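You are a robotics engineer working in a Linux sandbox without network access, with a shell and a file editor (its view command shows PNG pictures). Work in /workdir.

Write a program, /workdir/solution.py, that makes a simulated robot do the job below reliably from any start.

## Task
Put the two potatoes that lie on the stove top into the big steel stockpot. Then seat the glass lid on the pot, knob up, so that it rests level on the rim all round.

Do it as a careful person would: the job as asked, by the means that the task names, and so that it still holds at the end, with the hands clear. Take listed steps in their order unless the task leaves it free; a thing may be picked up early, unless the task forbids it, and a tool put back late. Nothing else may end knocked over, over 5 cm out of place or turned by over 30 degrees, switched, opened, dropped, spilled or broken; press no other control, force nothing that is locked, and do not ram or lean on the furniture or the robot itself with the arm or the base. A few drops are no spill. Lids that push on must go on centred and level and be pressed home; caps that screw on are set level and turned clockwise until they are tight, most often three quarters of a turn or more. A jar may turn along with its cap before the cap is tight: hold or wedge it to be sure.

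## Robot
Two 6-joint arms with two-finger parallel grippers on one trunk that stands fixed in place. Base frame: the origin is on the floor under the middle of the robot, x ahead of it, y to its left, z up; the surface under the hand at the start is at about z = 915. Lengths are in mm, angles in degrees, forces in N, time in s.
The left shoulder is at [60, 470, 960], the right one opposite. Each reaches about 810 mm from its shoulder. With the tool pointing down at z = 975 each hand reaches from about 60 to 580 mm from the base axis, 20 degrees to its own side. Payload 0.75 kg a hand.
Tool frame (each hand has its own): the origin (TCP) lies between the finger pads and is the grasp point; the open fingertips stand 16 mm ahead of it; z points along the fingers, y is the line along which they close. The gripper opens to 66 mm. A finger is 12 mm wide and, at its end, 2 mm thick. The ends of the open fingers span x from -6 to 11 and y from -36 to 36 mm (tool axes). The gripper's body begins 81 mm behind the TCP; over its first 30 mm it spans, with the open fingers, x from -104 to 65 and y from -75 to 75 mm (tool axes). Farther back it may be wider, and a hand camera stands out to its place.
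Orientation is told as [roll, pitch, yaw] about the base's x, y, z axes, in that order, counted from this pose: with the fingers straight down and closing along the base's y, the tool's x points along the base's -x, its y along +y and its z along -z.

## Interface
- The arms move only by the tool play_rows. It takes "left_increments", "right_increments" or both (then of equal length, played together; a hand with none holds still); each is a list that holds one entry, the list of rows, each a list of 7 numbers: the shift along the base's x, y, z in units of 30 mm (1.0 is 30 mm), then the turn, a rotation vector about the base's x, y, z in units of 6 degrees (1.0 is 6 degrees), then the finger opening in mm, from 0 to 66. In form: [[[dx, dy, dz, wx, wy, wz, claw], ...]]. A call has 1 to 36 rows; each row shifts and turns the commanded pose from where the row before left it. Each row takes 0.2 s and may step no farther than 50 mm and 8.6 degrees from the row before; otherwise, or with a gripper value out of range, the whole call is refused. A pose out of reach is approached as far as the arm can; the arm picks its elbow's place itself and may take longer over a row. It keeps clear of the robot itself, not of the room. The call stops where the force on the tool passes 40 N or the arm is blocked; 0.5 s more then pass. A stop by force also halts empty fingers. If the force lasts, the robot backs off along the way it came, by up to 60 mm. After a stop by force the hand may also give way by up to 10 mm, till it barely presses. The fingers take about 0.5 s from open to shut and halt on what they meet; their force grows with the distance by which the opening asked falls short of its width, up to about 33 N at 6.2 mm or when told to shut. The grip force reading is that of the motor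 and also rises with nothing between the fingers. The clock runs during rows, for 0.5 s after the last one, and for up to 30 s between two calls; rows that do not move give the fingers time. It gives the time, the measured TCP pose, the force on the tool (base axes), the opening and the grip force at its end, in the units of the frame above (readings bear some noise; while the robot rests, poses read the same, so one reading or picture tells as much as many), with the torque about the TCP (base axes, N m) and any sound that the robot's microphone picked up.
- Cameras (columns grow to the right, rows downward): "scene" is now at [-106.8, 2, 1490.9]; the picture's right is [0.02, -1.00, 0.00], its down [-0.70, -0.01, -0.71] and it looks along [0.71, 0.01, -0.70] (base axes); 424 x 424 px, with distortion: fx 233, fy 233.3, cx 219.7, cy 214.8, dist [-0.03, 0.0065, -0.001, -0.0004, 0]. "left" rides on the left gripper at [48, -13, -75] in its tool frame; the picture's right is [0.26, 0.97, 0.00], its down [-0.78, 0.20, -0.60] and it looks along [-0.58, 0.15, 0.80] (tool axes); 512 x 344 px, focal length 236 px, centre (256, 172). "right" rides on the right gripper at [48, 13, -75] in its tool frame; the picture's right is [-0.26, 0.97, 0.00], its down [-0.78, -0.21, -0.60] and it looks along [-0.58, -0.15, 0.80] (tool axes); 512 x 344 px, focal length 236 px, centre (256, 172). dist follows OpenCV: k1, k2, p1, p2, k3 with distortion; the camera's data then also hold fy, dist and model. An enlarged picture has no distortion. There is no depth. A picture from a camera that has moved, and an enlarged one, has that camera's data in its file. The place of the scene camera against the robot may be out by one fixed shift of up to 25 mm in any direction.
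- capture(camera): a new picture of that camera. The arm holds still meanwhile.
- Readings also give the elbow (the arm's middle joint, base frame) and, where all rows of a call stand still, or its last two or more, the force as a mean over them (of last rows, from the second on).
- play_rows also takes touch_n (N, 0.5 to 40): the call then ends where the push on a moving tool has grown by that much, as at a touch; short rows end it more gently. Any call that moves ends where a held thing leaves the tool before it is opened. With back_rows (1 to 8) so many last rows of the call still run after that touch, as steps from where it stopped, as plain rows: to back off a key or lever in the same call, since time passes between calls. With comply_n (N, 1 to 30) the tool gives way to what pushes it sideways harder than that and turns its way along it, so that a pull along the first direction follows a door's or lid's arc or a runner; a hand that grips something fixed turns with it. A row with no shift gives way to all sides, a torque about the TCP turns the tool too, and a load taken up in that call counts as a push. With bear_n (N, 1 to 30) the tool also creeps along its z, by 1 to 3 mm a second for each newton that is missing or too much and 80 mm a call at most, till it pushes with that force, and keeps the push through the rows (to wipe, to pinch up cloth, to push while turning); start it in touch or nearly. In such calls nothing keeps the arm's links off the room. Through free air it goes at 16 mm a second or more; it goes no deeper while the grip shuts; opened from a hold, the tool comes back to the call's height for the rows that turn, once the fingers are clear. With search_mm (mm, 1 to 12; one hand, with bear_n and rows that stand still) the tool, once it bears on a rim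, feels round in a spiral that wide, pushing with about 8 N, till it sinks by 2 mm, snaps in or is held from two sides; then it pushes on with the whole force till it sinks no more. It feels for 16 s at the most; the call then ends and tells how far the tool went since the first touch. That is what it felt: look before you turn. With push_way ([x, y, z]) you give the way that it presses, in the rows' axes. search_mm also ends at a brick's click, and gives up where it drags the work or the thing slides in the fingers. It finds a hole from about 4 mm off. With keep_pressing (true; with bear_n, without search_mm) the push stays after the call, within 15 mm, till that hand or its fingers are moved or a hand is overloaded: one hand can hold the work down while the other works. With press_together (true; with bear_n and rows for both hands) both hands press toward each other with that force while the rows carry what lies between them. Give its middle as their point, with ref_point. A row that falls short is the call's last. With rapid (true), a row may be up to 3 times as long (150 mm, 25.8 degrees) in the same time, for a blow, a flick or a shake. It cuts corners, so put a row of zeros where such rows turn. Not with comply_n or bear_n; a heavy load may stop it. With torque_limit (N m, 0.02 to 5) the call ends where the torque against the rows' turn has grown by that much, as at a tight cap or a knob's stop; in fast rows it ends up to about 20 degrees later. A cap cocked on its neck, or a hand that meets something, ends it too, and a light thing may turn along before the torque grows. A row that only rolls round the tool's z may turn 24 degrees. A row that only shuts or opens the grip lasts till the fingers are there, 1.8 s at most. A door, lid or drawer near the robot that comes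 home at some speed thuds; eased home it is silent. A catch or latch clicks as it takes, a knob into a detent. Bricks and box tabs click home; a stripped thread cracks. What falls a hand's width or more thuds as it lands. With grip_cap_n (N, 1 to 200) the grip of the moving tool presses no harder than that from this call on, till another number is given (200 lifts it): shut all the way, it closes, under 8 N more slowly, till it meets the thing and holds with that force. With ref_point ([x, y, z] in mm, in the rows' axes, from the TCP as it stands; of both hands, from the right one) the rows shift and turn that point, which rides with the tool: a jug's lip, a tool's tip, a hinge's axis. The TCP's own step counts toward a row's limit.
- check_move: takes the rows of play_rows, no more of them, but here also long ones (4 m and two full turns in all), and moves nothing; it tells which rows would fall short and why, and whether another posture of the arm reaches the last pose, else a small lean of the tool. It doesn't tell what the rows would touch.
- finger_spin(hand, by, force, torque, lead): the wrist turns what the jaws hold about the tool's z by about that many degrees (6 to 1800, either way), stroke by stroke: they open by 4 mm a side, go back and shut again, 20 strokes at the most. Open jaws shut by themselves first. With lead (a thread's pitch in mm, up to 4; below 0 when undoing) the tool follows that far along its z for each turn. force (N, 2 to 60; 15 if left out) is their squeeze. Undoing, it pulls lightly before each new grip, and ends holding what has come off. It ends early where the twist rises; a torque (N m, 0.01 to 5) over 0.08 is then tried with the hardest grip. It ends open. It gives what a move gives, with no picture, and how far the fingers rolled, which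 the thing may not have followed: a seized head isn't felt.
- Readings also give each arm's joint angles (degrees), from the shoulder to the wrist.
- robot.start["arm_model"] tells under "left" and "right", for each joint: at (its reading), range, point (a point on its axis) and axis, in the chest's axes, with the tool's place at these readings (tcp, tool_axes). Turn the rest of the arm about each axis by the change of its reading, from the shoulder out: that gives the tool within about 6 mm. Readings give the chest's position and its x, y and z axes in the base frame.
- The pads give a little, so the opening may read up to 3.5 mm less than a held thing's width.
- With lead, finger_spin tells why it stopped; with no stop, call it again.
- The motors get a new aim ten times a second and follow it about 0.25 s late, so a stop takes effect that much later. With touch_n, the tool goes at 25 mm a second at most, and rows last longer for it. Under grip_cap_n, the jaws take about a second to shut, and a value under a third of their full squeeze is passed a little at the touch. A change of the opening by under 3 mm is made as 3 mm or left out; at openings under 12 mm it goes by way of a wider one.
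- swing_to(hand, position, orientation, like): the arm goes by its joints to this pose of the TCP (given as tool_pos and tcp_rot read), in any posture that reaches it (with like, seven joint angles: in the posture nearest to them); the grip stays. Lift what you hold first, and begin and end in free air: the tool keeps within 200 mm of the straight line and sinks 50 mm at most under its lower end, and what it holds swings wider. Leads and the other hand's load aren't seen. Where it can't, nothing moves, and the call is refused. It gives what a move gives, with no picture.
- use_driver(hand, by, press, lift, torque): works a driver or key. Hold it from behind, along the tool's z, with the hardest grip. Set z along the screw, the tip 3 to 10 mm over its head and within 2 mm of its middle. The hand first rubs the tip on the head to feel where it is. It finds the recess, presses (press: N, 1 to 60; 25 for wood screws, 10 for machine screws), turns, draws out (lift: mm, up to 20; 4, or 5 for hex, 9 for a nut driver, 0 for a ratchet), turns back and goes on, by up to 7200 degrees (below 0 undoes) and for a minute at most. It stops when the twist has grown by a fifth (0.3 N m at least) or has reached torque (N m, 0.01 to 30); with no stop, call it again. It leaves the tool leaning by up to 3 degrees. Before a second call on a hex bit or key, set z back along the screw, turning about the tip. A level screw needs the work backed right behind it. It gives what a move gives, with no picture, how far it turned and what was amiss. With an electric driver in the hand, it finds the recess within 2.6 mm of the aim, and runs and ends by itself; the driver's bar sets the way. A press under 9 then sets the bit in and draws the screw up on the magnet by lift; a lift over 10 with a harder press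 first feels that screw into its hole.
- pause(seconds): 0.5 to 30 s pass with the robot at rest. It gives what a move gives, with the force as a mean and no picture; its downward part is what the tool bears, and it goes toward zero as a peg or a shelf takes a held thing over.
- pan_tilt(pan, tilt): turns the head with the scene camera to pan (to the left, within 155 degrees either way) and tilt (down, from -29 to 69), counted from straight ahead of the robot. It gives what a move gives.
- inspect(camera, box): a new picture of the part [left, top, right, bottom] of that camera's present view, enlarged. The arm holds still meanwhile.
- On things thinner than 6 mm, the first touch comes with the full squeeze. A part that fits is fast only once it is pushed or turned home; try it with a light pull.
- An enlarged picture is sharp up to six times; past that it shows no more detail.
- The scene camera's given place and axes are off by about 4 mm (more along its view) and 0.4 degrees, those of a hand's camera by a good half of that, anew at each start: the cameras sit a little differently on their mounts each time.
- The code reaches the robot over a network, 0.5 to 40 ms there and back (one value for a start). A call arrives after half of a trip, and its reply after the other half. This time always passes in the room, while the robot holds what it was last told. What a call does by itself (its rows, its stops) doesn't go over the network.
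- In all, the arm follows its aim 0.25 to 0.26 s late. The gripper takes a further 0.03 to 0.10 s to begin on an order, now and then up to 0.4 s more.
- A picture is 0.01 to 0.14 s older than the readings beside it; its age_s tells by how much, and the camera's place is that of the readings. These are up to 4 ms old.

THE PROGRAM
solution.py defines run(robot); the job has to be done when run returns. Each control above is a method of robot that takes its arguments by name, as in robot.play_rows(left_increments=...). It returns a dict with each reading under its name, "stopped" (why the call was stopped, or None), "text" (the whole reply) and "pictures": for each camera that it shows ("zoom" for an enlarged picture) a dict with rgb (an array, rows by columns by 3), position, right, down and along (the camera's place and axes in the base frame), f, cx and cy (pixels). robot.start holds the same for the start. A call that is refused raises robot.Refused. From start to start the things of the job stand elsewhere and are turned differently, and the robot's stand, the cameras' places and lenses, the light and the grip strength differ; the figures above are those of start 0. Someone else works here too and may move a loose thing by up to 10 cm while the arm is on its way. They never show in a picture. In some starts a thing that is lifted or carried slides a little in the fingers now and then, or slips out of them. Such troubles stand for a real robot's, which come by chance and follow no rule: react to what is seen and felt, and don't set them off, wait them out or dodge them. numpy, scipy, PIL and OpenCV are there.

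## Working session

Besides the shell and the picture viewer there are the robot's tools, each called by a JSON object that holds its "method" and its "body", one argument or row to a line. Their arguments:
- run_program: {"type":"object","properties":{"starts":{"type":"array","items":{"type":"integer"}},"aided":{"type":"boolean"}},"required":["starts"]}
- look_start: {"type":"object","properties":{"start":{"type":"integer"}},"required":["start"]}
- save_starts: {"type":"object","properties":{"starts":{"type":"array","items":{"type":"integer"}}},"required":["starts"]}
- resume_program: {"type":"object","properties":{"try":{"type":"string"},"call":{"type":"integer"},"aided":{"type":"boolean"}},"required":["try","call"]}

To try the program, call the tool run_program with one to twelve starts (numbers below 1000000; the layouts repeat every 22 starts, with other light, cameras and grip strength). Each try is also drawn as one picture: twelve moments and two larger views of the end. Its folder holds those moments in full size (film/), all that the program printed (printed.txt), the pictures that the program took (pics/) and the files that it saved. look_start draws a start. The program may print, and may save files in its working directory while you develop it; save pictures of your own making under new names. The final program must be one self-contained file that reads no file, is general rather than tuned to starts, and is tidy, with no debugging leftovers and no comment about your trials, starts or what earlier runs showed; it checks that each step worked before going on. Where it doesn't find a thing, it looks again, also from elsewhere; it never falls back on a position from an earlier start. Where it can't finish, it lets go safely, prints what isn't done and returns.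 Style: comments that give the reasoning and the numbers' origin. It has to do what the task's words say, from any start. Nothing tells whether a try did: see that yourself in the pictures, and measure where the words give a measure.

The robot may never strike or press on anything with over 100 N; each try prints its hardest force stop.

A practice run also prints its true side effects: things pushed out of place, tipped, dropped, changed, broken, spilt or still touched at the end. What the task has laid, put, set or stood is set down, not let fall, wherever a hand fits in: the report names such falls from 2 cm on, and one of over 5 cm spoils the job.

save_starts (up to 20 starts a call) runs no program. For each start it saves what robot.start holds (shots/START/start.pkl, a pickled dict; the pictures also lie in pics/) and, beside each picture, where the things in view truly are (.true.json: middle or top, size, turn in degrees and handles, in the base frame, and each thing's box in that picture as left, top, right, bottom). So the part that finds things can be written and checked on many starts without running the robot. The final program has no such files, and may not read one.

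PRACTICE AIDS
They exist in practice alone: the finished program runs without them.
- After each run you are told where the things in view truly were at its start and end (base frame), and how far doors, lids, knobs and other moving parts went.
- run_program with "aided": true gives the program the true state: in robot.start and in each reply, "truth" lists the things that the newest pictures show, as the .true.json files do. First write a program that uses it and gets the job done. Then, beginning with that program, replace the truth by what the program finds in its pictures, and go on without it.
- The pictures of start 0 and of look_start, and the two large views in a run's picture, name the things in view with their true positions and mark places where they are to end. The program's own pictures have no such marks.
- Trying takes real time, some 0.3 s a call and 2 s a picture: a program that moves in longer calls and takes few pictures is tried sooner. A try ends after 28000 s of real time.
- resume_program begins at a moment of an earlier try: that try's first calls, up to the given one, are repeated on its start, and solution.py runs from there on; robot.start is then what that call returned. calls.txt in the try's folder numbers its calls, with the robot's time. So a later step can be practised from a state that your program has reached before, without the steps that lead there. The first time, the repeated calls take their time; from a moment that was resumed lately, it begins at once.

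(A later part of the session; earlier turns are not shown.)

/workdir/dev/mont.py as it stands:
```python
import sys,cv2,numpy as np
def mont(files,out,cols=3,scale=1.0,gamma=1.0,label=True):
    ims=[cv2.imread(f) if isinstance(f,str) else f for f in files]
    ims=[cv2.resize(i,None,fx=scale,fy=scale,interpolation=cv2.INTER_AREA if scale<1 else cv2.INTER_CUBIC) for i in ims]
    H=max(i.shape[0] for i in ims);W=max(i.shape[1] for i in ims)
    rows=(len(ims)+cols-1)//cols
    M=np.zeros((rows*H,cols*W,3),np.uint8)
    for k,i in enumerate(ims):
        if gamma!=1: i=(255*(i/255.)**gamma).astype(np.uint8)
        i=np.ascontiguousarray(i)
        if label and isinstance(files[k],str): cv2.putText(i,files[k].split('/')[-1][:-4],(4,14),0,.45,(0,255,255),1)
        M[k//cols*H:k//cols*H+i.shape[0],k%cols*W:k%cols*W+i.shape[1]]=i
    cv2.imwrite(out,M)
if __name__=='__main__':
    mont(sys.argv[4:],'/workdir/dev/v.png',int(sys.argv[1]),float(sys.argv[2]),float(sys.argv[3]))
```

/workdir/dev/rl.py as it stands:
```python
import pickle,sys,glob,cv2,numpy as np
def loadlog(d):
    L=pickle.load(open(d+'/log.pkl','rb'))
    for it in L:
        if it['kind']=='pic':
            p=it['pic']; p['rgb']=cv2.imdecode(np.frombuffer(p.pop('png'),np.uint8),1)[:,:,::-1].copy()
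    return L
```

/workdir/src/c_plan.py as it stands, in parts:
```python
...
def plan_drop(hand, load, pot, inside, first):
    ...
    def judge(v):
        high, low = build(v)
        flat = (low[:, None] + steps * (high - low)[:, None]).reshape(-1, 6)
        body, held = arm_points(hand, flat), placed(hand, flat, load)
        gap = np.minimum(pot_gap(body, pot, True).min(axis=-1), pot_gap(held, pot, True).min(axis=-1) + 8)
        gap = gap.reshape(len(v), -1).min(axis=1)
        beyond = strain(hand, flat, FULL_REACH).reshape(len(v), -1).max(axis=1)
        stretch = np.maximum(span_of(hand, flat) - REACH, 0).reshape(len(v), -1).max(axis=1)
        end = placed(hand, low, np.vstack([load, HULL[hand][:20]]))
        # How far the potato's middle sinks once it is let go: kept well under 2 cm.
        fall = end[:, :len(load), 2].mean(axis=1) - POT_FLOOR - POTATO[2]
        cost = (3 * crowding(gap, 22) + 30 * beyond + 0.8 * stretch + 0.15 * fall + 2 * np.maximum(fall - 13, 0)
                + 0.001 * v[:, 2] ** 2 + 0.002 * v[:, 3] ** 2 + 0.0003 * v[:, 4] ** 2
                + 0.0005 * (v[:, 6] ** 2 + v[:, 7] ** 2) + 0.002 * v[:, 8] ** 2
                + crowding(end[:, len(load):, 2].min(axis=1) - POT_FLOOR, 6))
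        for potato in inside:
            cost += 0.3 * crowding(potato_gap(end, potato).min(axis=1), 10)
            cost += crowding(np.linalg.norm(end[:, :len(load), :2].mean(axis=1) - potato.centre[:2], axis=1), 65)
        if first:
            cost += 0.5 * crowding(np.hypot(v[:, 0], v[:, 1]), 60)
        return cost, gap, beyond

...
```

```bash
cd /workdir && cat runs/013_start*/printed.txt; ls runs | tail -14; cut -c1-150 runs/013_start11/trace.txt | awk '/> find_lid/{exit} {print}' | grep -v plan_pick
```

```text
011_start1
011_start2
012_start0
012_start1
013_start10
013_start11
013_start2
013_start3
013_start4
013_start5
013_start6
013_start7
013_start8
013_start9
   5    2.1 > find_pot ()
   6    2.1      TRUTH P[418, -244, 939] P[545, -308, 936] POT[500, -37, 978] LID[480, 203, 940]
   7    2.1  fit_pot = (Pot([ 492.   -33.8 1039. ] 90), 0.83)
   7    2.1  fit_level = ([ 491.9  -33.9 1040. ], 0.76)
   7    2.1 > find_potatoes ()
   8    2.1  potatoes_in = (Potato([ 413.5 -243.5  939. ] 146 0.80), Potato([ 532.5 -305.   939. ] -21 0.80))
   8    2.1 > take_potato (, right, Potato([ 413.5 -243.5  939. ] 146 0.80))
   9    7.3  reach r [ 376.1 -271.5 1110.    15.7    1.3  -67.3] -> True off [0.9 0.1 0.9] op 66.0
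  10    7.3  potatoes_in = (Potato([ 413.5 -242.5  939. ] 148 0.94))
  11    7.3  potatoes_in = (Potato([ 416.5 -249.7  934.6] 142 0.94))
  11    7.3  align (, [ 3.  -7.2 -4.4])= None
  12    8.3  reach r [ 376.6 -276.4 1110.    15.8    0.7  -69.6] -> True off [ 2.2  1.4 -2.8] op 66.0
  13   10.0  reach r [ 396.1 -263.3 1027.1   15.8    0.6  -69.7] -> True off [-1.5 -0.9  0.3] op 66.0
  14   10.0  potatoes_in = (Potato([ 418.8 -248.1  935.1] 144 0.96))
  14   10.0  align (, [2.3 1.5 0.5])= None
  15   11.4  reach r [ 408.5 -255.   984.4   15.8    0.6  -69.8] -> True off [-0.2 -1.2 -0.5] op 66.0
  16   11.4  potatoes_in = (Potato([ 420.2 -247.4  936.4] 142 0.97))
  16   11.4  align (, [1.4 0.7 1.3])= None
  18   13.8  reach r [ 419.2 -248.   946.1   15.8    0.6  -69.9] -> True off [-0.8 -0.5 -0.2] op 66.0
  19   13.8  potatoes_in = (Potato([ 421.2 -246.6  937.2] 142 0.96))
  20   15.2  grip True 53.2
  21   18.1  reach r [ 381.3 -273.3 1110.    15.8    0.6  -69.6] -> True off [-2.7 -0.7 -3.8] op 53.2
  21   18.1 take_potato = ..
  21   18.1 > lay_in_pot (, right, ..)
  21   18.1  plan_drop = ([ 529.   -23.7 1101.    43.4   -7.5   10.5], [539.3 -14.9 955.2  30.7  -7.5  10.5])
  26   27.2  reach r [ 529.   -23.7 1101.    43.4   -7.5   10.5] -> True off [-1.7 -0.7 -1.5] op 53.2
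  26   27.2  > pot_stands ()
  27   27.2       TRUTH P[529, -19, 1097] P[545, -308, 936] POT[500, -37, 978] LID[480, 203, 940]
  27   27.2   fit_level = ([ 498.2  -38.8 1040. ], 0.67)
  27   27.2  pot_stands = True
  28   28.5  lower r [ 531.6  -21.5 1064.5   40.2   -7.5   10.5] -> False off [ 1.6 -1.9 -0. ] op 53.2
  29   29.9  lower r [ 534.2  -19.3 1028.1   37.1   -7.5   10.5] -> False off [-0.8 -1.6 -1.8] op 53.2
  30   31.2  lower r [536.8 -17.1 991.7  33.9  -7.5  10.5] -> False off [-2.4 -2.4 -9.9] op 53.2
  31   32.3  lower r [539.3 -14.9 955.2  30.7  -7.5  10.5] -> False off [-1.8  0.5  1.1] op 53.2
  34   34.5  lower r [539.3 -14.9 948.   30.7  -7.5  10.5] -> False off [0.9 0.2 1. ] op 52.8
  35   35.7  release = None
  37   37.7  reach r [536.8 -17.1 991.7  33.9  -7.5  10.5] -> False off [ 0.5 -1.8  5.7] op 66.0
  39   39.5  reach r [ 534.2  -19.3 1028.1   37.1   -7.5   10.5] -> True off [-0.8 -0.8 -1.4] op 66.0
  41   41.8  reach r [ 531.6  -21.5 1064.5   40.2   -7.5   10.5] -> False off [-2.3  1.1 -6.7] op 66.0
  42   43.1  reach r [ 529.   -23.7 1101.    43.4   -7.5   10.5] -> True off [ 3.1 -0.7  0. ] op 66.0
  42   43.1 > count_potatoes ()
  43   45.2  reach r [ 420.1 -115.9 1125.    16.     0.     0. ] -> True off [1.6 0.7 5.7] op 66.0
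  44   45.2      TRUTH P[541, -10, 946] P[545, -308, 936] POT[500, -37, 978] LID[480, 203, 940]
  44   45.2  potatoes_in = (Potato([535.6 -22.3 944.5] 232 0.78))
  45   48.2 reach r [ 250. -400. 1170.    0.    0.    0.] -> True off [-1.2  1.9  0.1] op 66.0
  45   48.2 > find_pot ()
  47   48.2  fit_pot = (Pot([ 498.5  -38.9 1040.1] 90), 0.83)
  47   48.2  fit_level = ([ 498.4  -38.9 1040. ], 0.75)
  47   48.2 > find_potatoes ()
  48   48.2  potatoes_in = (Potato([ 538.5 -309.5  939. ] -20 0.79))
  48   48.2 > take_potato (, right, Potato([ 538.5 -309.5  939. ] -20 0.79))
  50   52.5  reach r [ 510.1 -299.4 1110.     7.6   -6.5  -40.3] -> True off [-0.6  0.1 -0.8] op 66.0
  51   52.5  potatoes_in = (Potato([ 540.5 -309.5  939. ] -18 0.93))
  52   52.5  potatoes_in = (Potato([ 537.2 -312.3  937.7] -22 0.93))
  52   52.5  align (, [-3.3 -2.8 -1.3])= None
  53   53.5  reach r [ 509.1 -300.7 1110.     7.3   -6.8  -43.2] -> True off [ 1.3  1.1 -0.1] op 66.0
  55   55.9  reach r [ 522.8 -306.3 1025.8    7.4   -6.7  -42. ] -> True off [ 0.8 -0.6 -1.7] op 66.0
  56   55.9  potatoes_in = (Potato([ 539.  -311.3  935.9] 156 0.95))
  56   55.9  align (, [ 1.8  1.  -1.8])= None
  59   58.5  reach r [ 531.7 -308.3  980.7    7.5   -6.6  -41.4] -> True off [-0.8 -1.1 -1.4] op 66.0
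  60   58.5  potatoes_in = (Potato([ 540.4 -310.5  935.1] 158 0.94))
  60   58.5  align (, [ 1.5  0.7 -0.8])= None
  62   61.0  reach r [ 539.8 -310.3  939.     7.6   -6.5  -40.9] -> True off [-0.6 -0.6 -0.7] op 66.0
  63   61.0  potatoes_in = (Potato([ 541.8 -311.1  934. ] 154 0.92))
  64   62.4  grip True 55.2
  65   65.4  reach r [ 513.7 -299.5 1110.     7.3   -6.8  -43.1] -> True off [ 0.4  0.2 -4.1] op 55.2
  65   65.4 take_potato = ..
  65   65.4 > lay_in_pot (, right, ..)
  65   65.4  plan_drop = ([ 507.4   10.  1096.1   51.7   21.2   12.8], [509.5   9.1 950.5  34.3  21.2  12.8])
  69   73.8  reach r [ 507.4   10.  1096.1   51.7   21.2   12.8] -> True off [-1.2 -0.8 -1.6] op 55.2
  69   73.8  > pot_stands ()
  70   73.8       TRUTH P[541, -10, 946] P[508, 15, 1101] POT[500, -37, 978] LID[480, 203, 940]
  70   73.8   fit_level = ([ 498.3  -39.9 1040. ], 0.64)
  70   73.8  pot_stands = True
  71   75.2  lower r [ 507.9    9.8 1059.7   47.3   21.2   12.8] -> False off [-2.2 -1.7 -8.7] op 55.2
  73   77.0  lower r [ 508.5    9.6 1023.3   43.    21.2   12.8] -> False off [1.3 0.3 1.9] op 55.2
  74   78.3  lower r [509.    9.4 986.9  38.6  21.2  12.8] -> False off [1.3 0.  2.9] op 55.2
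  77   81.8  lower r [509.5   9.1 950.5  34.3  21.2  12.8] -> True off [-3.3  8.2 29.9] op 55.2
  77   81.8  > obstacle (, right, .., Pot([ 498.3  -39.9 1040. ] 90))
  77   81.8  obstacle = [0. 0. 0.]
  78   83.1  reach r [ 508.5    9.6 1023.3   43.    21.2   12.8] -> True off [-0.8  0.9  0.2] op 55.2
  79   84.2  reach r [ 507.9    9.8 1059.7   47.3   21.2   12.8] -> True off [-1.3 -1.6 -0.4] op 55.2
  80   85.3  reach r [ 507.4   10.  1096.1   51.7   21.2   12.8] -> True off [ 2.3 -0.2  3.9] op 55.2
  80   85.3  plan_drop = ([ 524.8  -49.  1094.7   37.5  -25.8  -12.1], [544.9 -47.  955.5  27.2 -25.8 -12.1])
  82   90.4  reach r [ 524.8  -49.  1094.7   37.5  -25.8  -12.1] -> True off [-0.3 -1.2  0.9] op 55.2
  82   90.4  > pot_stands ()
  83   90.4       TRUTH P[544, -9, 945] P[527, -43, 1099] POT[500, -37, 978] LID[480, 203, 940]
  83   90.4   fit_level = ([ 498.5  -39.8 1040. ], 0.60)
  83   90.4  pot_stands = True
  84   91.7  lower r [ 529.8  -48.5 1059.9   34.9  -25.8  -12.1] -> False off [-0.9  1.3  0.1] op 55.2
  85   93.0  lower r [ 534.9  -48.  1025.1   32.4  -25.8  -12.1] -> False off [-0.4  1.4 -1.6] op 55.2
  86   94.5  lower r [539.9 -47.5 990.3  29.8 -25.8 -12.1] -> False off [-1.2  0.7  1.8] op 55.2
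  89   97.8  lower r [544.9 -47.  955.5  27.2 -25.8 -12.1] -> True off [-0.8  3.  25.4] op 55.2
  89   97.8  > obstacle (, right, .., Pot([ 498.3  -39.9 1040. ] 90))
  89   97.8  obstacle = [0. 0. 0.]
  90   99.1  reach r [ 534.9  -48.  1025.1   32.4  -25.8  -12.1] -> True off [-1.3  1.4  2.3] op 55.2
  92  101.0  reach r [ 529.8  -48.5 1059.9   34.9  -25.8  -12.1] -> False off [ 0.7 -0.1  7.1] op 55.2
  94  102.8  reach r [ 524.8  -49.  1094.7   37.5  -25.8  -12.1] -> True off [-0.1 -0.7  0.3] op 55.2
  94  102.8  plan_drop = ([ 505.     8.1 1096.1   51.6   21.2   12.7], [509.6  10.2 950.3  34.5  21.2  12.7])
  96  107.5  reach r [ 505.     8.1 1096.1   51.6   21.2   12.7] -> True off [ 0.1 -0.6  1.1] op 55.2
  96  107.5  > pot_stands ()
  97  107.5       TRUTH P[558, -5, 945] P[507, 13, 1104] POT[502, -36, 978] LID[480, 203, 940]
  97  107.5   fit_level = ([ 500.2  -38.7 1040. ], 0.66)
  97  107.5  pot_stands = True
  98  108.9  lower r [ 506.1    8.6 1059.7   47.3   21.2   12.7] -> False off [-1.8 -1.8 -1.8] op 55.2
  99  110.2  lower r [ 507.3    9.1 1023.2   43.    21.2   12.7] -> False off [0.4 0.9 0.3] op 55.2
 100  111.5  lower r [508.5   9.7 986.8  38.8  21.2  12.7] -> False off [0.3 1.5 1. ] op 55.2
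 103  114.9  lower r [509.6  10.2 950.3  34.5  21.2  12.7] -> True off [-1.6  5.5 24.5] op 55.2
 104  116.8  release = None
 106  118.3  reach r [508.5   9.7 986.8  38.8  21.2  12.7] -> True off [0.5 0.  2.1] op 66.0
 107  119.4  reach r [ 507.3    9.1 1023.2   43.    21.2   12.7] -> True off [ 0.4 -0.5  0.9] op 66.0
 109  121.4  reach r [ 506.1    8.6 1059.7   47.3   21.2   12.7] -> True off [-1.9  0.8  2.8] op 66.0
 111  123.3  reach r [ 505.     8.1 1096.1   51.6   21.2   12.7] -> True off [-1.  -0.7 -2.3] op 66.0
 111  123.3 > count_potatoes ()
 112  126.2  reach r [ 419.8 -117.  1125.    16.     0.     0. ] -> True off [-0.8  0.9  0.7] op 66.0
 113  126.2      TRUTH P[558, -7, 945] P[511, 27, 940] POT[503, -35, 978] LID[480, 203, 940]
 113  126.2  potatoes_in = (Potato([550.8 -23.4 944.5] 54 0.51), Potato([506.3   7.1 944.5] 24 0.47))
 114  129.2 reach r [ 250. -400. 1170.    0.    0.    0.] -> True off [ 2.2 -0.1 -1.3] op 66.0
```

```bash
cd /workdir
cat > dev/drops.py <<'E'
import sys,re
for d in sys.argv[1:]:
    L=open(d+'/trace.txt').read().split('\n'); print('==',d)
    show=False; last=''
    for i,l in enumerate(L):
        if '> find_lid' in l: break
        s=l[12:].strip()
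        if s.startswith('plan_drop'): print('  ',s[s.index('], [')+3:])
        if s.startswith('lower'): last=s
        if s.startswith(('release','> obstacle')): print('     ',s[:10],last[last.index('->'):])
        if s.startswith('> count_pot'): show=True
        if show and s.startswith('TRUTH'): print('     ',s[:s.index('LID')] if 'LID' in s else s)
        if show and s.startswith('potatoes_in'): print('     ',s[13:]); show=False
E
python dev/drops.py runs/012_start0 runs/013_start{2,3,4,5,6,7,8,9,10}
```

```text
== runs/012_start0
   [477.5 -11.3 945.4  29.5  -0.8  -1.5])
      release =  -> True off [ 1.8 -0.1  6.5] op 49.9
      TRUTH P[478, -10, 944] P[519, -300, 936] POT[441, -47, 978] 
       (Potato([476.8  -5.9 944.5] 226 0.86))
   [489.  -67.7 954.4  11.8 -30.2 -90.9])
      release =  -> False off [-0.3 -0.8 -0.8] op 55.0
      TRUTH P[477, 2, 944] P[493, -68, 940] POT[441, -47, 978] 
       (Potato([473.9   6.7 944.5] 207 0.72), Potato([491.4 -63.3 944.5] 134 0.72))
== runs/013_start2
   [501.6 -54.7 952.4  32.9  -1.1   0. ])
      > obstacle -> True off [0.1 0.3 5.1] op 52.2
   [494.5 -62.5 952.5  33.   -1.6  -1. ])
      release =  -> True off [1.3 0.1 3.7] op 52.2
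      TRUTH P[505, -59, 944] P[542, -282, 936] POT[461, -81, 978] 
       (Potato([514.1 -64.8 944.5] 34 0.83))
   [442.8 -47.6 961.   10.5  24.4  69.8])
      release =  -> False off [-1.9 -0.2  1.8] op 54.4
      TRUTH P[511, -59, 944] P[439, -38, 941] POT[461, -81, 978] 
       (Potato([520.1 -64.3 944.5] 39 0.67), Potato([448.1 -50.3 944.5] 117 0.67))
== runs/013_start3
   [634.5 -21.3 956.9  47.6  -4.6  16.4])
      > obstacle -> True off [ 3.8  4.8 40.7] op 51.3
   [638.7 -15.7 956.9  49.6  -3.2  18.3])
      release =  -> True off [ 2.   0.8 12.1] op 51.3
      TRUTH P[640, -10, 945] P[412, -304, 936] POT[594, -50, 978] 
       (Potato([640.3   7.3 944.5] 48 0.60))
   [649.8 -46.2 962.9  47.4 -13.5  37.9])
      release =  -> True off [-1.4  2.  11.1] op 55.1
      TRUTH P[619, 10, 945] P[663, -43, 940] POT[594, -50, 978] 
       (Potato([619.2  33.3 944.5] 8 0.63), Potato([666.7 -24.7 944.5] -81 0.63))
== runs/013_start4
   [399.5 -90.3 944.1  29.3   1.5   3.6])
      release =  -> True off [0.8 1.8 7.7] op 51.1
      TRUTH P[398, -89, 944] P[538, -393, 936] POT[371, -130, 978] 
       (Potato([398.9 -89.9 944.5] 54 0.84))
   [ 402.8 -168.5  953.2   -0.1  -29.1  -94.5])
      release =  -> False off [ 0.4 -0.4  0.7] op 53.4
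      TRUTH P[402, -88, 944] P[406, -173, 941] POT[371, -130, 978] 
       (Potato([ 401.6 -177.1  944.5] 122 0.81), Potato([401.1 -89.1 944.5] 52 0.77))
== runs/013_start5
   [529.8 -84.1 951.3  32.7  -2.6  -3. ])
      release =  -> False off [ 1.8 -0.3  1.1] op 49.2
      TRUTH P[535, -87, 944] P[485, -324, 936] POT[491, -122, 978] 
       (Potato([534.3 -74.9 944.5] 22 0.81))
   [ 515.4 -139.7  958.8   11.9  -19.8    2.9])
      release =  -> True off [ 0.3  3.1 10.5] op 52.9
      TRUTH P[537, -86, 944] P[514, -154, 941] POT[492, -122, 978] 
       (Potato([ 513.6 -146.   944.5] 28 0.85), Potato([537.1 -74.  944.5] 15 0.84))
== runs/013_start6
   [606.2   4.3 958.1  45.9   3.3 -19.5])
      release =  -> True off [-0.6  4.   9.4] op 49.1
      TRUTH P[617, 9, 946] P[660, -302, 936] POT[569, -30, 978] 
       (Potato([628.5  23.5 944.5] 12 0.67))
   [631.7 -30.4 959.2  45.6 -15.1  24.9])
      release =  -> True off [ 0.6  1.5 15.7] op 54.5
      TRUTH P[611, 27, 944] P[641, -37, 940] POT[573, -30, 978] 
       (Potato([651.2 -22.3 944.5] 74 0.69), Potato([623.7  45.2 944.5] 177 0.63))
== runs/013_start7
   [533.1 -13.2 950.9  33.    0.9  -4.6])
      release =  -> True off [1.9 0.9 5.3] op 52.0
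      TRUTH P[543, -11, 946] P[534, -281, 936] POT[501, -54, 978] 
       (Potato([538.3   8.9 944.5] 28 0.70))
   [546.9 -60.8 958.6  26.1 -20.4  19.7])
      release =  -> True off [1.9 1.  8.3] op 55.2
      TRUTH P[541, 1, 946] P[566, -63, 941] POT[503, -52, 978] 
       (Potato([559.2 -43.8 944.5] 63 0.76), Potato([534.7  22.2 944.5] 16 0.64))
== runs/013_start8
   [585.2 -61.3 951.5  33.7  -8.8  -2.3])
      release =  -> True off [ 0.6 -1.3  3.3] op 51.2
      TRUTH P[594, -56, 944] P[568, -278, 936] POT[539, -76, 978] 
       (Potato([591.5 -62.5 944.5] 32 0.75))
   [542.  -34.1 960.2  30.1  27.   10.8])
      release =  -> True off [-3.8  6.8 10.2] op 55.0
      TRUTH P[598, -59, 944] P[539, -15, 941] POT[541, -75, 978] 
       (Potato([539.9 -22.1 944.5] 33 0.68), Potato([594.9 -67.1 944.5] 39 0.67))
== runs/013_start9
   [506.3 -34.9 952.5  33.1  -1.7  -2.4])
      release =  -> True off [1.5 0.3 6.5] op 51.0
      TRUTH P[507, -34, 944] P[477, -351, 936] POT[465, -73, 978] 
       (Potato([514.  -25.1 944.5] 45 0.75))
   [496.1 -95.1 959.7   9.5 -21.4  -7.1])
      release =  -> True off [-0.8 -0.3  7.4] op 53.9
      TRUTH P[508, -30, 945] P[507, -102, 941] POT[465, -73, 978] 
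       (Potato([507.8 -95.9 944.5] 207 0.77), Potato([512.8 -23.4 944.5] 40 0.67))
== runs/013_start10
   [568.1  -7.  955.6  38.4   5.5 -11.1])
      release =  -> False off [ 1.  -0.8  0.7] op 50.8
      TRUTH P[569, 5, 944] P[617, -269, 936] POT[536, -45, 978] 
       (Potato([566.7  -7.1 944.5] 28 0.72))
   [583.  -67.1 960.4  32.1 -21.1  31.7])
      release =  -> True off [2.4 3.2 8.8] op 54.9
      TRUTH P[569, 5, 944] P[598, -66, 941] POT[536, -45, 978] 
       (Potato([588.3 -78.4 944.5] 70 0.85), Potato([566.8  -6.9 944.5] 30 0.74))
```

```bash
cd /workdir && cut -c1-150 runs/013_start8/trace.txt | awk '/> find_lid/{p=1} p{print}' | grep -v "fit_level\|pot_stands" | sed 's/P\[[0-9, -]*\] //g'; grep -c stopped runs/013_start5/trace.txt; grep -A1 stopped runs/013_start5/trace.txt | grep -v "stopped\|--" | cut -c1-130
```

```text
  79   85.3 > find_lid ()
  80   85.3  fit_lid = None
  82   85.3  fit_lid = [513.1 191.6 915. ]
  82   85.3 find_lid = [513.1 191.6 915. ]
  82   85.3 > find_pot ()
  84   85.3  fit_pot = (Pot([ 544.6  -80.5 1039.6] 171), 0.77)
  84   85.3 plan_lid = None
  84   85.3 plan_lid = (70.72, 50.00)
  84   85.3 > take_lid (, left, [513.1 191.6 915. ], 50.00)
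  85   89.9  reach l [ 456.3  226.5 1110.    50.     0.     0. ] -> True off [-1.   0.7 -4.8] op 65.9
  87   92.8  reach l [ 456.3  226.5 1013.9   50.     0.     0. ] -> True off [0.3 1.1 0.6] op 65.9
  89   92.8  fit_knob = ([507.4 189.7 956.9], 1.08)
  92   95.8  reach l [480.2 206.8 983.9  50.   -0.   -0. ] -> True off [0.8 0.8 0.2] op 65.9
  93   95.8  fit_knob = ([506.7 189.1 958. ], 1.08)
  95   97.9  reach l [505.4 189.9 959.2  50.    0.    0. ] -> True off [-0.3 -0.7 -0. ] op 65.9
  96   97.9  fit_knob = ([506.4 188.4 958. ], 0.99)
  97   99.3  grip True 40.5
  97   99.3  align (, [-6.5 -3.2 43. ])= None
  97   99.3 take_lid = True
  97   99.3 > set_lid (, left, 50.00, 915.00)
  99  101.1  reach l [504.4 187.9 979.   50.    0.    0. ] -> True off [-0.6  1.4 -1.4] op 40.3
 100  101.8  reach l [504.4 187.9 979.   50.    0.    0. ] -> True off [ 1.4 -0.5  3.6] op 40.3
 101  104.2  reach l [ 504.4  187.9 1114.    50.     0.     0. ] -> True off [-1.1  2.7 -1.5] op 40.3
 102  107.9  reach l [ 498.4  -38.2 1114.    50.     0.     0. ] -> True off [ 0.2  0.4 -7.2] op 40.3
 103  107.9       TRUTH POT[541, -75, 978] LID[501, -35, 1089]
 106  110.5  reach l [ 498.4  -38.2 1093.    50.     0.     0. ] -> True off [-1.4 -0.2 -1. ] op 40.3
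 109  113.2  lower l [ 498.4  -38.2 1076.    50.     0.     0. ] -> True off [-2.7 -0.   7.1] op 40.3
 110  113.2      TRUTH POT[541, -75, 978] LID[498, -35, 1065]
 111  114.3  release = None
 113  117.2  reach l [ 460.9    1.6 1130.    50.    -0.     0. ] -> True off [-2.7  1.1  4.7] op 65.9
 114  122.1 reach l [ 250.  430. 1170.    0.    0.    0.] -> True off [ 2.4 -1.7 -1.4] op 65.9
 114  122.1 > find_lid ()
 115  122.1  fit_lid = [ 494.1  -42.7 1040. ]
 116  122.1  fit_lid = [ 494.5  -42.7 1040. ]
 116  122.1 find_lid = [ 494.5  -42.7 1040. ]
 117  122.1 plan_lid = (0.88, 44.00)
 117  122.1 plan_lid = (35.24, 60.00)
 117  122.1 > take_lid (, right, [ 494.5  -42.7 1040. ], 44.00)
 118  126.4  reach r [ 451.4  -85.1 1145.6   44.    -0.    -0. ] -> True off [-1.3  2.5 -0.2] op 65.9
 122  129.2  reach r [ 451.4  -85.1 1145.6   44.    -0.    -0. ] -> False off [ 0.4 -0.8  2. ] op 65.9
 124  129.2  fit_knob = ([ 501.9  -37.4 1080.1], 0.84)
 126  131.6  reach r [ 481.1  -57.8 1110.3   44.     0.     0. ] -> True off [0.5 0.4 0.8] op 65.9
 127  131.6  fit_knob = ([ 503.6  -37.2 1080.3], 0.93)
 131  135.2  reach r [ 502.6  -38.2 1081.7   44.    -0.     0. ] -> True off [ 0.1 -0.  -1.3] op 65.9
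 132  135.2  fit_knob = ([ 505.2  -37.5 1081.4], 0.95)
 133  136.6  grip True 38.8
 133  136.6  align (, [11.3  5.4 41.4])= None
 133  136.6 take_lid = True
 133  136.6 > set_lid (, right, 44.00, 1040.00)
 135  138.0  reach r [ 503.1  -38.3 1092.7   44.     0.     0. ] -> True off [ 0.8 -0.8 -2.3] op 38.8
 138  140.8  reach r [ 548.9  -78.2 1092.7   44.     0.     0. ] -> True off [-1.6 -0.9  2.9] op 38.6
 139  140.8       TRUTH POT[551, -76, 978] LID[544, -77, 1080]t1
 141  141.8  reach r [ 558.5  -79.3 1089.7   44.     0.     0. ] -> True off [-1.1 -0.2 -0.2] op 38.6
 144  144.7  lower r [ 558.5  -79.3 1072.7   44.     0.     0. ] -> True off [ 0.7 -0.2  7.5] op 38.6
 145  144.7      TRUTH POT[551, -76, 978] LID[556, -77, 1065]
 147  145.7       TRUTH POT[551, -76, 978] LID[556, -79, 1074]t1
 148  146.4  reach r [ 554.1  -78.6 1089.2   44.     0.     0. ] -> True off [ 0.5 -1.2 -0.1] op 38.6
 151  149.3  lower r [ 554.1  -78.6 1072.2   44.     0.     0. ] -> True off [1.2 0.3 8.2] op 38.6
 152  149.3      TRUTH POT[551, -76, 978] LID[552, -76, 1065]
 153  150.4  release = None
 156  154.6  reach r [ 517.3 -108.4 1131.7   44.     0.     0. ] -> True off [ 0.   0.4 -1.5] op 65.7
 157  158.3 reach r [ 250. -400. 1170.    0.    0.    0.] -> True off [ 2.8  1.5 -1.5] op 65.7
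 157  158.3 > find_lid ()
 158  158.3  fit_lid = [ 559.1  -78.8 1040. ]
 159  158.3  fit_lid = [ 559.6  -78.6 1040. ]
 159  158.3 find_lid = [ 559.6  -78.6 1040. ]
16
 102  114.1  reach l [ 448.9  -57.3 1121.4   46.     0.     0. ] -> True off [3.  0.8 6.9] op 40.3
 109  119.9  reach l [ 448.9  -57.3 1100.4   46.     0.     0. ] -> False off [-0.6  0.4  5.5] op 40.7
 113  123.8  lower l [ 448.9  -57.3 1083.4   46.     0.     0. ] -> True off [ 1.5 -1.8 20.6] op 40.7
 115  125.2  > pot_stands ()
 122  130.9  reach l [ 430.9  -57.3 1113.    46.     0.     0. ] -> False off [  4.7  -2.8 -12.7] op 40.7
```

```bash
cd /workdir && cat dev/moves.py; python dev/moves.py runs/013_start8 131-146; cut -c1-150 runs/013_start5/trace.txt | awk '/> set_lid/{p=1} p{print}' | grep -v "pot_stands" | sed 's/P\[[0-9, -]*\] //g' | head -60
```

```text
import sys; sys.path.insert(0,'dev')
from rl import *
exec(open('src/a_geometry.py').read())
np.set_printoptions(precision=1,suppress=True,linewidth=200)
L=pickle.load(open(sys.argv[1]+'/log.pkl','rb')); rng=[tuple(map(float,a.split('-'))) for a in sys.argv[2:]]
for it in L:
    if it['kind']!='play_rows': continue
    r=it['read']; t=r['time']
    if not any(a<=t<=b for a,b in rng): continue
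    h=[k for k in it['kw'] if 'incr' in k][0].split('_')[0]; rows=np.array(it['kw'][h+'_increments'][0])
    p=pose_of(h,np.array(r[h+'_tool_pos']),Rotation.from_euler('xyz',r[h+'_tcp_rot'],degrees=True).as_matrix()@TOOL_DOWN)
    F=np.array(r[h+'_ft_force'])
    print(t,h[0],len(rows),rows[:,:3].sum(0)*30,'->',p,'span %.0f'%span_of(h,p),'|F| %.0f'%np.linalg.norm(F),'Fz',F[2],'q',r[h+'_joint angles'][1:4:2],'op',r[h+'_opening'],'STOP' if r['stopped'] else '')
131.6 r 1 [ 2.5 -0.7  2.6] -> [ 481.6  -57.4 1111.1   44.2   -0.    -0.1] span 538 |F| 19 Fz -6.5 q [18.6, 65.9] op 65.9 
133.0 r 4 [ 21.6  17.9 -28.9] -> [ 503.5  -40.6 1082.    44.     0.     0.2] span 547 |F| 20 Fz -5.9 q [24.6, 62.1] op 65.9 
133.7 r 1 [-2.7  4.1  0.9] -> [ 503.5  -38.8 1083.9   44.3    0.2   -0.1] span 548 |F| 23 Fz -7.1 q [24.7, 61.6] op 65.9 
134.4 r 1 [ -4.3   0.5 -10.2] -> [ 499.8  -37.3 1078.2   43.6    0.3   -0.6] span 546 |F| 7 Fz 6.1 q [24.8, 62.3] op 65.9 
135.2 r 1 [ 6.9 -3.7  8.7] -> [ 502.7  -38.2 1080.4   43.9   -0.1    0.1] span 548 |F| 20 Fz -6.3 q [24.9, 61.7] op 65.9 
136.6 r 3 [0. 0. 0.] -> [ 503.1  -38.3 1080.7   43.9    0.     0.3] span 548 |F| 9 Fz 0.2 q [25.0, 61.6] op 38.8 
137.3 r 1 [-0.7 -0.3 13.5] -> [ 503.7  -39.  1085.9   43.3   -0.     0.2] span 553 |F| 26 Fz -12.5 q [25.4, 59.6] op 38.8 
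138.0 r 1 [-4.7 -2.9 24.5] -> [ 503.9  -39.1 1090.4   43.5   -0.1   -0.4] span 554 |F| 13 Fz -12.2 q [25.4, 58.8] op 38.8 
139.3 r 4 [ 51.7 -36.1 -28.6] -> [ 545.8  -72.6 1082.3   43.1    0.5   -0.4] span 559 |F| 30 Fz -13.1 q [27.8, 56.4] op 38.6 
140.1 r 1 [-3.  -9.7 35.4] -> [ 554.   -82.8 1087.6   43.5    0.2   -0.1] span 561 |F| 11 Fz -10.9 q [27.7, 55.8] op 38.6 
140.8 r 1 [-8.3  4.9  1. ] -> [ 547.3  -79.1 1095.6   44.2   -0.2   -0. ] span 560 |F| 30 Fz 4.3 q [26.7, 56.2] op 38.6 
141.8 r 2 [ 18.3   3.4 -29.4] -> [ 557.4  -79.5 1089.5   44.2   -0.1    0. ] span 563 |F| 29 Fz -14.4 q [28.6, 54.2] op 38.6 
142.9 r 3 [-5.4 -5.2  8. ] -> [ 557.1  -80.8 1080.6   44.4   -0.     0.1] span 558 |F| 29 Fz 5.8 q [27.9, 57.1] op 38.6 
144.0 r 2 [  6.    4.7 -34.2] -> [ 559.3  -79.4 1080.2   45.3   -0.1    0. ] span 557 |F| 7 Fz 6.5 q [27.8, 57.7] op 38.6 
144.7 r 1 [-3.2 -0.7 29.8] -> [ 559.2  -79.5 1080.2   45.3   -0.1    0. ] span 557 |F| 7 Fz -6.5 q [27.8, 57.7] op 38.6 
145.7 r 2 [ 2.5  1.9 -3.3] -> [ 559.1  -80.3 1089.8   43.9   -0.2    0.2] span 565 |F| 28 Fz -13.1 q [29.0, 53.3] op 38.6 
  95  102.7 > set_lid (, left, 46.00, 915.00)
  97  104.4  reach l [394.6 218.6 986.4  46.    0.    0. ] -> True off [0.2 1.  1.9] op 41.1
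  98  105.1  reach l [394.6 218.6 986.4  46.    0.    0. ] -> True off [-0.1  2.5 -2.8] op 41.1
  99  107.6  reach l [ 394.6  218.6 1121.4   46.     0.     0. ] -> True off [-2.2  1.2 -2.3] op 41.1
 100  112.2  [stopped] stopped in row 19 (left hand):
 101  113.2  [stopped] stopped in row 1 (left hand): 
 102  114.1  reach l [ 448.9  -57.3 1121.4   46.     0.     0. ] -> True off [3.  0.8 6.9] op 40.3
 103  114.1       TRUTH POT[492, -122, 978] LID[461, -61, 1101]t5
 103  114.1   fit_level = ([ 490.4 -112.7 1040. ], 0.51)
 104  115.4  [stopped] stopped in row 3 (left hand): 
 105  116.4  [stopped] stopped in row 3 (left hand): 
 106  117.4  [stopped] stopped in row 2 (left hand): 
 107  118.0  [stopped] stopped in row 1 (left hand): 
 108  119.0  [stopped] stopped in row 1 (left hand): 
 109  119.9  reach l [ 448.9  -57.3 1100.4   46.     0.     0. ] -> False off [-0.6  0.4  5.5] op 40.7
 110  120.9  [stopped] stopped in row 3 (left hand): 
 111  122.2  [stopped] stopped in row 4 (left hand): 
 113  123.8  lower l [ 448.9  -57.3 1083.4   46.     0.     0. ] -> True off [ 1.5 -1.8 20.6] op 40.7
 114  123.8      TRUTH POT[492, -122, 978] LID[460, -65, 1078]t5
 114  123.8  fit_level = ([ 468.4  -59.1 1040. ], 0.38)
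 115  125.2  [stopped] stopped in row 2 (left hand): 
 116  125.2       TRUTH POT[492, -122, 978] LID[460, -66, 1088]t4
 116  125.2   fit_level = ([ 490.3 -112.5 1040. ], 0.58)
 117  126.2  [stopped] stopped in row 3 (left hand): 
 118  126.7  [stopped] stopped in row 1 (left hand): 
 119  127.7  [stopped] stopped in row 3 (left hand): 
 120  128.8  [stopped] stopped in row 3 (left hand): 
 121  129.8  [stopped] stopped in row 3 (left hand): 
 122  130.9  [stopped] stopped in row 3 (left hand): 
 122  130.9  reach l [ 430.9  -57.3 1113.    46.     0.     0. ] -> False off [  4.7  -2.8 -12.7] op 40.7
 123  131.8  lower l [ 430.9  -57.3 1096.    46.     0.     0. ] -> False off [ 1.4  1.7 -4. ] op 40.7
 124  131.8       TRUTH POT[492, -122, 978] LID[441, -60, 1066]t2
 124  131.8   fit_level = ([ 489.5 -111.9 1040. ], 0.47)
 130  136.7  reach l [ 430.9  -57.3 1105.    46.     0.     0. ] -> False off [ 1.8  0.9 -2.8] op 40.7
 132  138.6  lower l [ 430.9  -57.3 1088.    46.     0.     0. ] -> False off [0.8 0.6 2.4] op 40.7
 133  138.6       TRUTH POT[492, -122, 978] LID[440, -62, 1065]
 133  138.6   fit_level = ([ 489.3 -112.  1040. ], 0.47)
 136  141.2  reach l [ 430.9  -57.3 1097.    46.     0.     0. ] -> True off [-0.6  1.  -0.8] op 40.7
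 139  143.9  lower l [ 430.9  -57.3 1080.    46.     0.     0. ] -> True off [-2.2  2.3 10.5] op 40.7
 140  143.9      TRUTH POT[492, -122, 978] LID[437, -60, 1065]
 140  143.9  fit_level = ([ 433.8  -50.7 1040. ], 0.67)
 142  144.8       TRUTH POT[492, -122, 978] LID[436, -58, 1076]t1
 142  144.8   fit_level = ([ 489.3 -111.9 1040. ], 0.46)
 143  145.9  reach l [ 443.8  -61.6 1099.5   46.     0.     0. ] -> True off [ 0.6  0.3 -2. ] op 40.7
 146  148.7  lower l [ 443.8  -61.6 1082.5   46.     0.     0. ] -> True off [1.4 1.7 8. ] op 40.7
 147  148.7      TRUTH POT[492, -122, 978] LID[454, -65, 1065]
 147  148.7  fit_level = ([ 450.8  -55.2 1040. ], 0.68)
 148  149.8  release = None
 151  153.9  reach l [ 415.6  -19.4 1138.8   46.     0.     0. ] -> True off [ 1.  -1.2  3.1] op 65.9
 152  159.0 reach l [ 250.  430. 1170.    0.    0.    0.] -> True off [ 4.6 -1.9  5.4] op 65.9
 152  159.0 > find_lid ()
 153  159.0  fit_level = ([ 449.9  -54.9 1040. ], 0.82)
 153  159.0  fit_level = ([ 449.9  -54.9 1083. ], 1.04)
 153  159.0  fit_level = ([ 450.1  -55.1 1040. ], 0.75)
 153  159.0  fit_lid = [ 449.9  -54.9 1040. ]
 154  159.0  fit_level = ([ 450.3  -55.1 1040. ], 0.87)
 154  159.0  fit_level = ([ 449.9  -54.9 1083. ], 1.02)
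 154  159.0  fit_level = ([ 450.6  -55.2 1040. ], 0.82)
 154  159.0  fit_lid = [ 450.3  -55.1 1040. ]
 154  159.0 find_lid = [ 450.3  -55.1 1040. ]
```

```bash
cd /workdir && cat dev/tplan.py; cat dev/vt.py; cat dev/rl.py; nproc
```

```text
import json,time,sys
exec(open('src/a_geometry.py').read()); exec(open('src/c_plan.py').read())
np.set_printoptions(precision=0,suppress=True,linewidth=200)
h='right'
def gaps(a,b,pot,hollow):
    P=a+np.linspace(0,1,20)[:,None]*(b-a); return pot_gap(arm_points(h,P),pot,hollow).min(), span_of(h,P).max()
for i in range(22):
    T=json.load(open(f'shots/{i}/pics/000_scene.true.json'))['things']
    p=[t for t in T if t['name']=='stockpot'][0]; pot=Pot(np.array([*p['centre'][:2],RIM]),p['yaw'])
    ps=[Potato(np.array([*t['centre'][:2],POTATO_Z]),t['yaw']) for t in T if t['name']=='potato']
    ins=[]; t0=time.time()
    for k,q in enumerate(ps):
        pl=plan_pick(h,q,pot,ps[k+1:])
        if pl is None: print(i,'NO PICK'); continue
        o,g=pl; A=tool_axes(h,g); load=(q.centre+q.skin()-g[:3])@A
        d=plan_drop(h,load,pot,ins,k==0)
        if d is None: print(i,'NO DROP'); continue
        hi,lo=d; sk=placed(h,lo,load); c=sk.mean(0); ax=tool_axes(h,lo)@A.T@heading(q.yaw)
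        sep=flat_distance(c,ins[0].centre) if ins else 0; pg=potato_gap(sk,ins[0]).min() if ins else 0
        ins.append(Potato(np.array([c[0],c[1],POT_FLOOR+25]),np.degrees(np.arctan2(ax[1],ax[0]))))
        print(i,'pick',g[2:],'gap %.0f span %.0f'%gaps(o,g,pot,False),'| drop',lo-np.r_[pot.centre[:2],0,0,0,0],hi-lo,'gap %.0f span %.0f'%gaps(hi,lo,pot,True),'fall %.0f sep %.0f pg %.0f'%(c[2]-POT_FLOOR-25.5,sep,pg),'%.1fs'%(time.time()-t0))
import sys,glob,time; sys.path.insert(0,'/workdir/dev')
from rl import *
from mont import mont
for f in('a_geometry','b_vision','c_plan'): exec(open(f'/workdir/src/{f}.py').read())
np.set_printoptions(precision=1,suppress=True,linewidth=200,sign=' ')
def tr(it,name): return [t for t in it['truth'] or [] if t['name']==name]
def over(v,pts,s=2,col=(0,0,255),im=None,g=.7):
    if im is None: im=cv2.resize((255*(v.rgb[:,:,::-1]/255)**g).astype(np.uint8),None,fx=s,fy=s,interpolation=cv2.INTER_CUBIC)
    for u in v.project(pts).reshape(-1,2):
        if np.abs(u).max()<5000: cv2.circle(im,tuple(np.round((u+.5)*s-.5).astype(int)),1,col,-1)
    return im
def pics(L,*tags): return [it for it in L if it['kind']=='pic' and it['tag'] in tags]
import pickle,sys,glob,cv2,numpy as np
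def loadlog(d):
    L=pickle.load(open(d+'/log.pkl','rb'))
    for it in L:
        if it['kind']=='pic':
            p=it['pic']; p['rgb']=cv2.imdecode(np.frombuffer(p.pop('png'),np.uint8),1)[:,:,::-1].copy()
    return L
2
```

```bash
cd /workdir && sed -i 's/cost += 0.5 \* crowding(np.hypot(v\[:, 0\], v\[:, 1\]), 60)/cost += 0.7 * crowding(np.abs(v[:, 1]), 55)/' src/c_plan.py && sed -i "s/print(i,'pick',g\[2:\],'gap %.0f span %.0f'%gaps(o,g,pot,False),'| drop',/print(i,/" dev/tplan.py && python dev/tplan.py | sed 's/\. / /g; s/\.\]/]/g' | tr -s ' '
```

```text
0 [ 50 -2 952 21 -24 -30] [ -8 3 145 9 0 0] gap 21 span 586 fall 4 sep 0 pg 0 0.8s
0 [ 2 46 948 24 18 52] [ 5 -2 145 9 0 0] gap 21 span 582 fall 1 sep 71 pg 5 1.6s
1 [ 17 51 962 48 10 -27] [ 22 -27 134 15 0 0] gap 9 span 597 fall 13 sep 0 pg 0 0.8s
1 [ 54 4 960 48 -9 35] [-11 -9 136 11 0 0] gap 8 span 597 fall 13 sep 63 pg 5 1.5s
2 [ 45 -9 951 20 -24 -26] [ -8 2 144 7 0 0] gap 21 span 580 fall 3 sep 0 pg 0 0.7s
2 [ 7 46 952 26 17 51] [ 6 -0 146 5 0 0] gap 21 span 586 fall 5 sep 70 pg 9 1.5s
3 [ 16 50 960 47 11 -27] [ 5 -17 139 14 0 0] gap 10 span 596 fall 13 sep 0 pg 0 0.8s
3 [ 54 2 959 47 -10 33] [ -9 -7 140 11 0 0] gap 8 span 596 fall 12 sep 62 pg 4 1.6s
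4 [ 46 -13 951 17 -28 -36] [ -3 3 146 0 0 0] gap 21 span 533 fall 3 sep 0 pg 0 0.8s
4 [ -6 38 948 17 18 51] [ 3 -2 146 -3 0 0] gap 21 span 547 fall -0 sep 76 pg 9 1.6s
5 [ 44 -16 948 18 -24 -41] [-13 1 146 6 0 0] gap 20 span 577 fall -0 sep 0 pg 0 0.8s
5 [ 11 44 952 24 16 48] [ 1 -2 146 4 0 0] gap 21 span 586 fall 4 sep 71 pg 8 1.5s
6 [ 50 11 960 45 -11 20] [ -6 -8 135 12 0 0] gap 13 span 594 fall 11 sep 0 pg 0 0.8s
6 [ 9 51 960 44 14 -25] [ 8 -12 138 15 0 0] gap 11 span 593 fall 12 sep 60 pg 6 1.6s
7 [ 4 50 951 27 21 18] [ -0 -10 145 13 0 0] gap 20 span 585 fall 3 sep 0 pg 0 0.8s
7 [ 52 9 954 30 -17 -47] [-10 12 145 16 0 0] gap 20 span 580 fall 6 sep 66 pg 5 1.6s
8 [ 9 49 953 32 23 14] [ -8 -6 145 14 0 0] gap 19 span 581 fall 4 sep 0 pg 0 0.8s
8 [ 53 8 956 35 -17 -43] [-18 18 144 18 0 0] gap 18 span 578 fall 8 sep 63 pg 2 1.6s
9 [ 48 -7 953 22 -25 -28] [ -7 1 146 10 0 0] gap 21 span 579 fall 5 sep 0 pg 0 0.9s
9 [ 7 46 953 26 17 51] [ 7 -4 146 7 0 0] gap 22 span 585 fall 5 sep 70 pg 9 1.7s
10 [ 49 3 954 37 -22 -3] [ -9 -8 140 12 0 0] gap 17 span 580 fall 7 sep 0 pg 0 0.8s
10 [ 18 51 957 38 19 40] [ 15 -15 143 16 0 0] gap 19 span 586 fall 10 sep 60 pg -1 1.6s
11 [ 49 2 952 30 -22 -16] [ 0 11 145 17 0 0] gap 20 span 586 fall 4 sep 0 pg 0 0.8s
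11 [ 11 46 954 29 17 54] [ 14 -15 139 15 0 0] gap 19 span 586 fall 6 sep 61 pg 1 1.6s
12 [ 48 6 956 38 -20 -1] [ -9 -2 138 12 0 0] gap 17 span 586 fall 8 sep 0 pg 0 0.8s
12 [ 13 53 955 40 21 51] [ 17 -17 144 18 0 0] gap 17 span 585 fall 8 sep 61 pg 1 1.6s
13 [ 43 -6 958 30 -22 3] [ -6 -9 145 12 0 0] gap 20 span 585 fall 4 sep 0 pg 0 0.8s
13 [ 21 47 952 32 14 43] [ 9 -12 146 15 0 0] gap 20 span 586 fall 4 sep 66 pg 3 1.6s
14 [ 8 48 953 29 20 8] [ -7 -9 145 13 0 0] gap 18 span 582 fall 0 sep 0 pg 0 0.8s
14 [ 50 2 953 30 -21 -53] [-10 12 144 15 0 0] gap 20 span 584 fall 5 sep 66 pg 4 1.6s
15 [ -8 45 950 20 23 26] [ 1 -13 146 15 0 0] gap 20 span 577 fall -0 sep 0 pg 0 0.9s
15 [ 49 14 953 29 -16 -45] [-10 5 146 10 0 0] gap 21 span 581 fall 5 sep 68 pg 7 1.6s
16 [ 48 8 959 41 -18 8] [ -6 -7 136 11 0 0] gap 16 span 586 fall 10 sep 0 pg 0 0.8s
16 [ 8 48 960 40 19 -4] [ 3 -2 136 17 0 0] gap 15 span 585 fall 13 sep 60 pg 5 1.6s
17 [ 48 1 953 20 -24 -28] [-10 1 145 9 0 0] gap 21 span 586 fall 5 sep 0 pg 0 0.8s
17 [ 0 47 952 27 16 52] [ 3 -4 146 5 0 0] gap 21 span 586 fall 4 sep 69 pg 8 1.5s
18 [ 46 -7 951 19 -25 -31] [ -8 2 142 10 0 0] gap 21 span 579 fall 3 sep 0 pg 0 0.8s
18 [ 6 46 952 27 16 50] [ 2 -1 146 6 0 0] gap 21 span 586 fall 4 sep 69 pg 9 1.6s
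19 [ 47 -5 953 20 -24 -26] [ -9 0 145 7 0 0] gap 21 span 586 fall 5 sep 0 pg 0 0.8s
19 [ 5 47 953 26 17 50] [ 6 -6 146 5 0 0] gap 21 span 586 fall 5 sep 70 pg 9 1.6s
20 [ 46 -7 949 17 -26 -38] [ -4 3 146 1 0 0] gap 21 span 559 fall 1 sep 0 pg 0 0.8s
20 [ -4 41 952 19 17 47] [ 4 -6 146 -2 0 0] gap 21 span 569 fall 4 sep 73 pg 9 1.6s
21 [ 47 -1 952 21 -24 -26] [ -4 -0 145 8 0 0] gap 21 span 584 fall 2 sep 0 pg 0 0.9s
21 [ 4 50 954 29 17 46] [ 6 -3 146 5 0 0] gap 21 span 585 fall 6 sep 70 pg 8 1.7s
```

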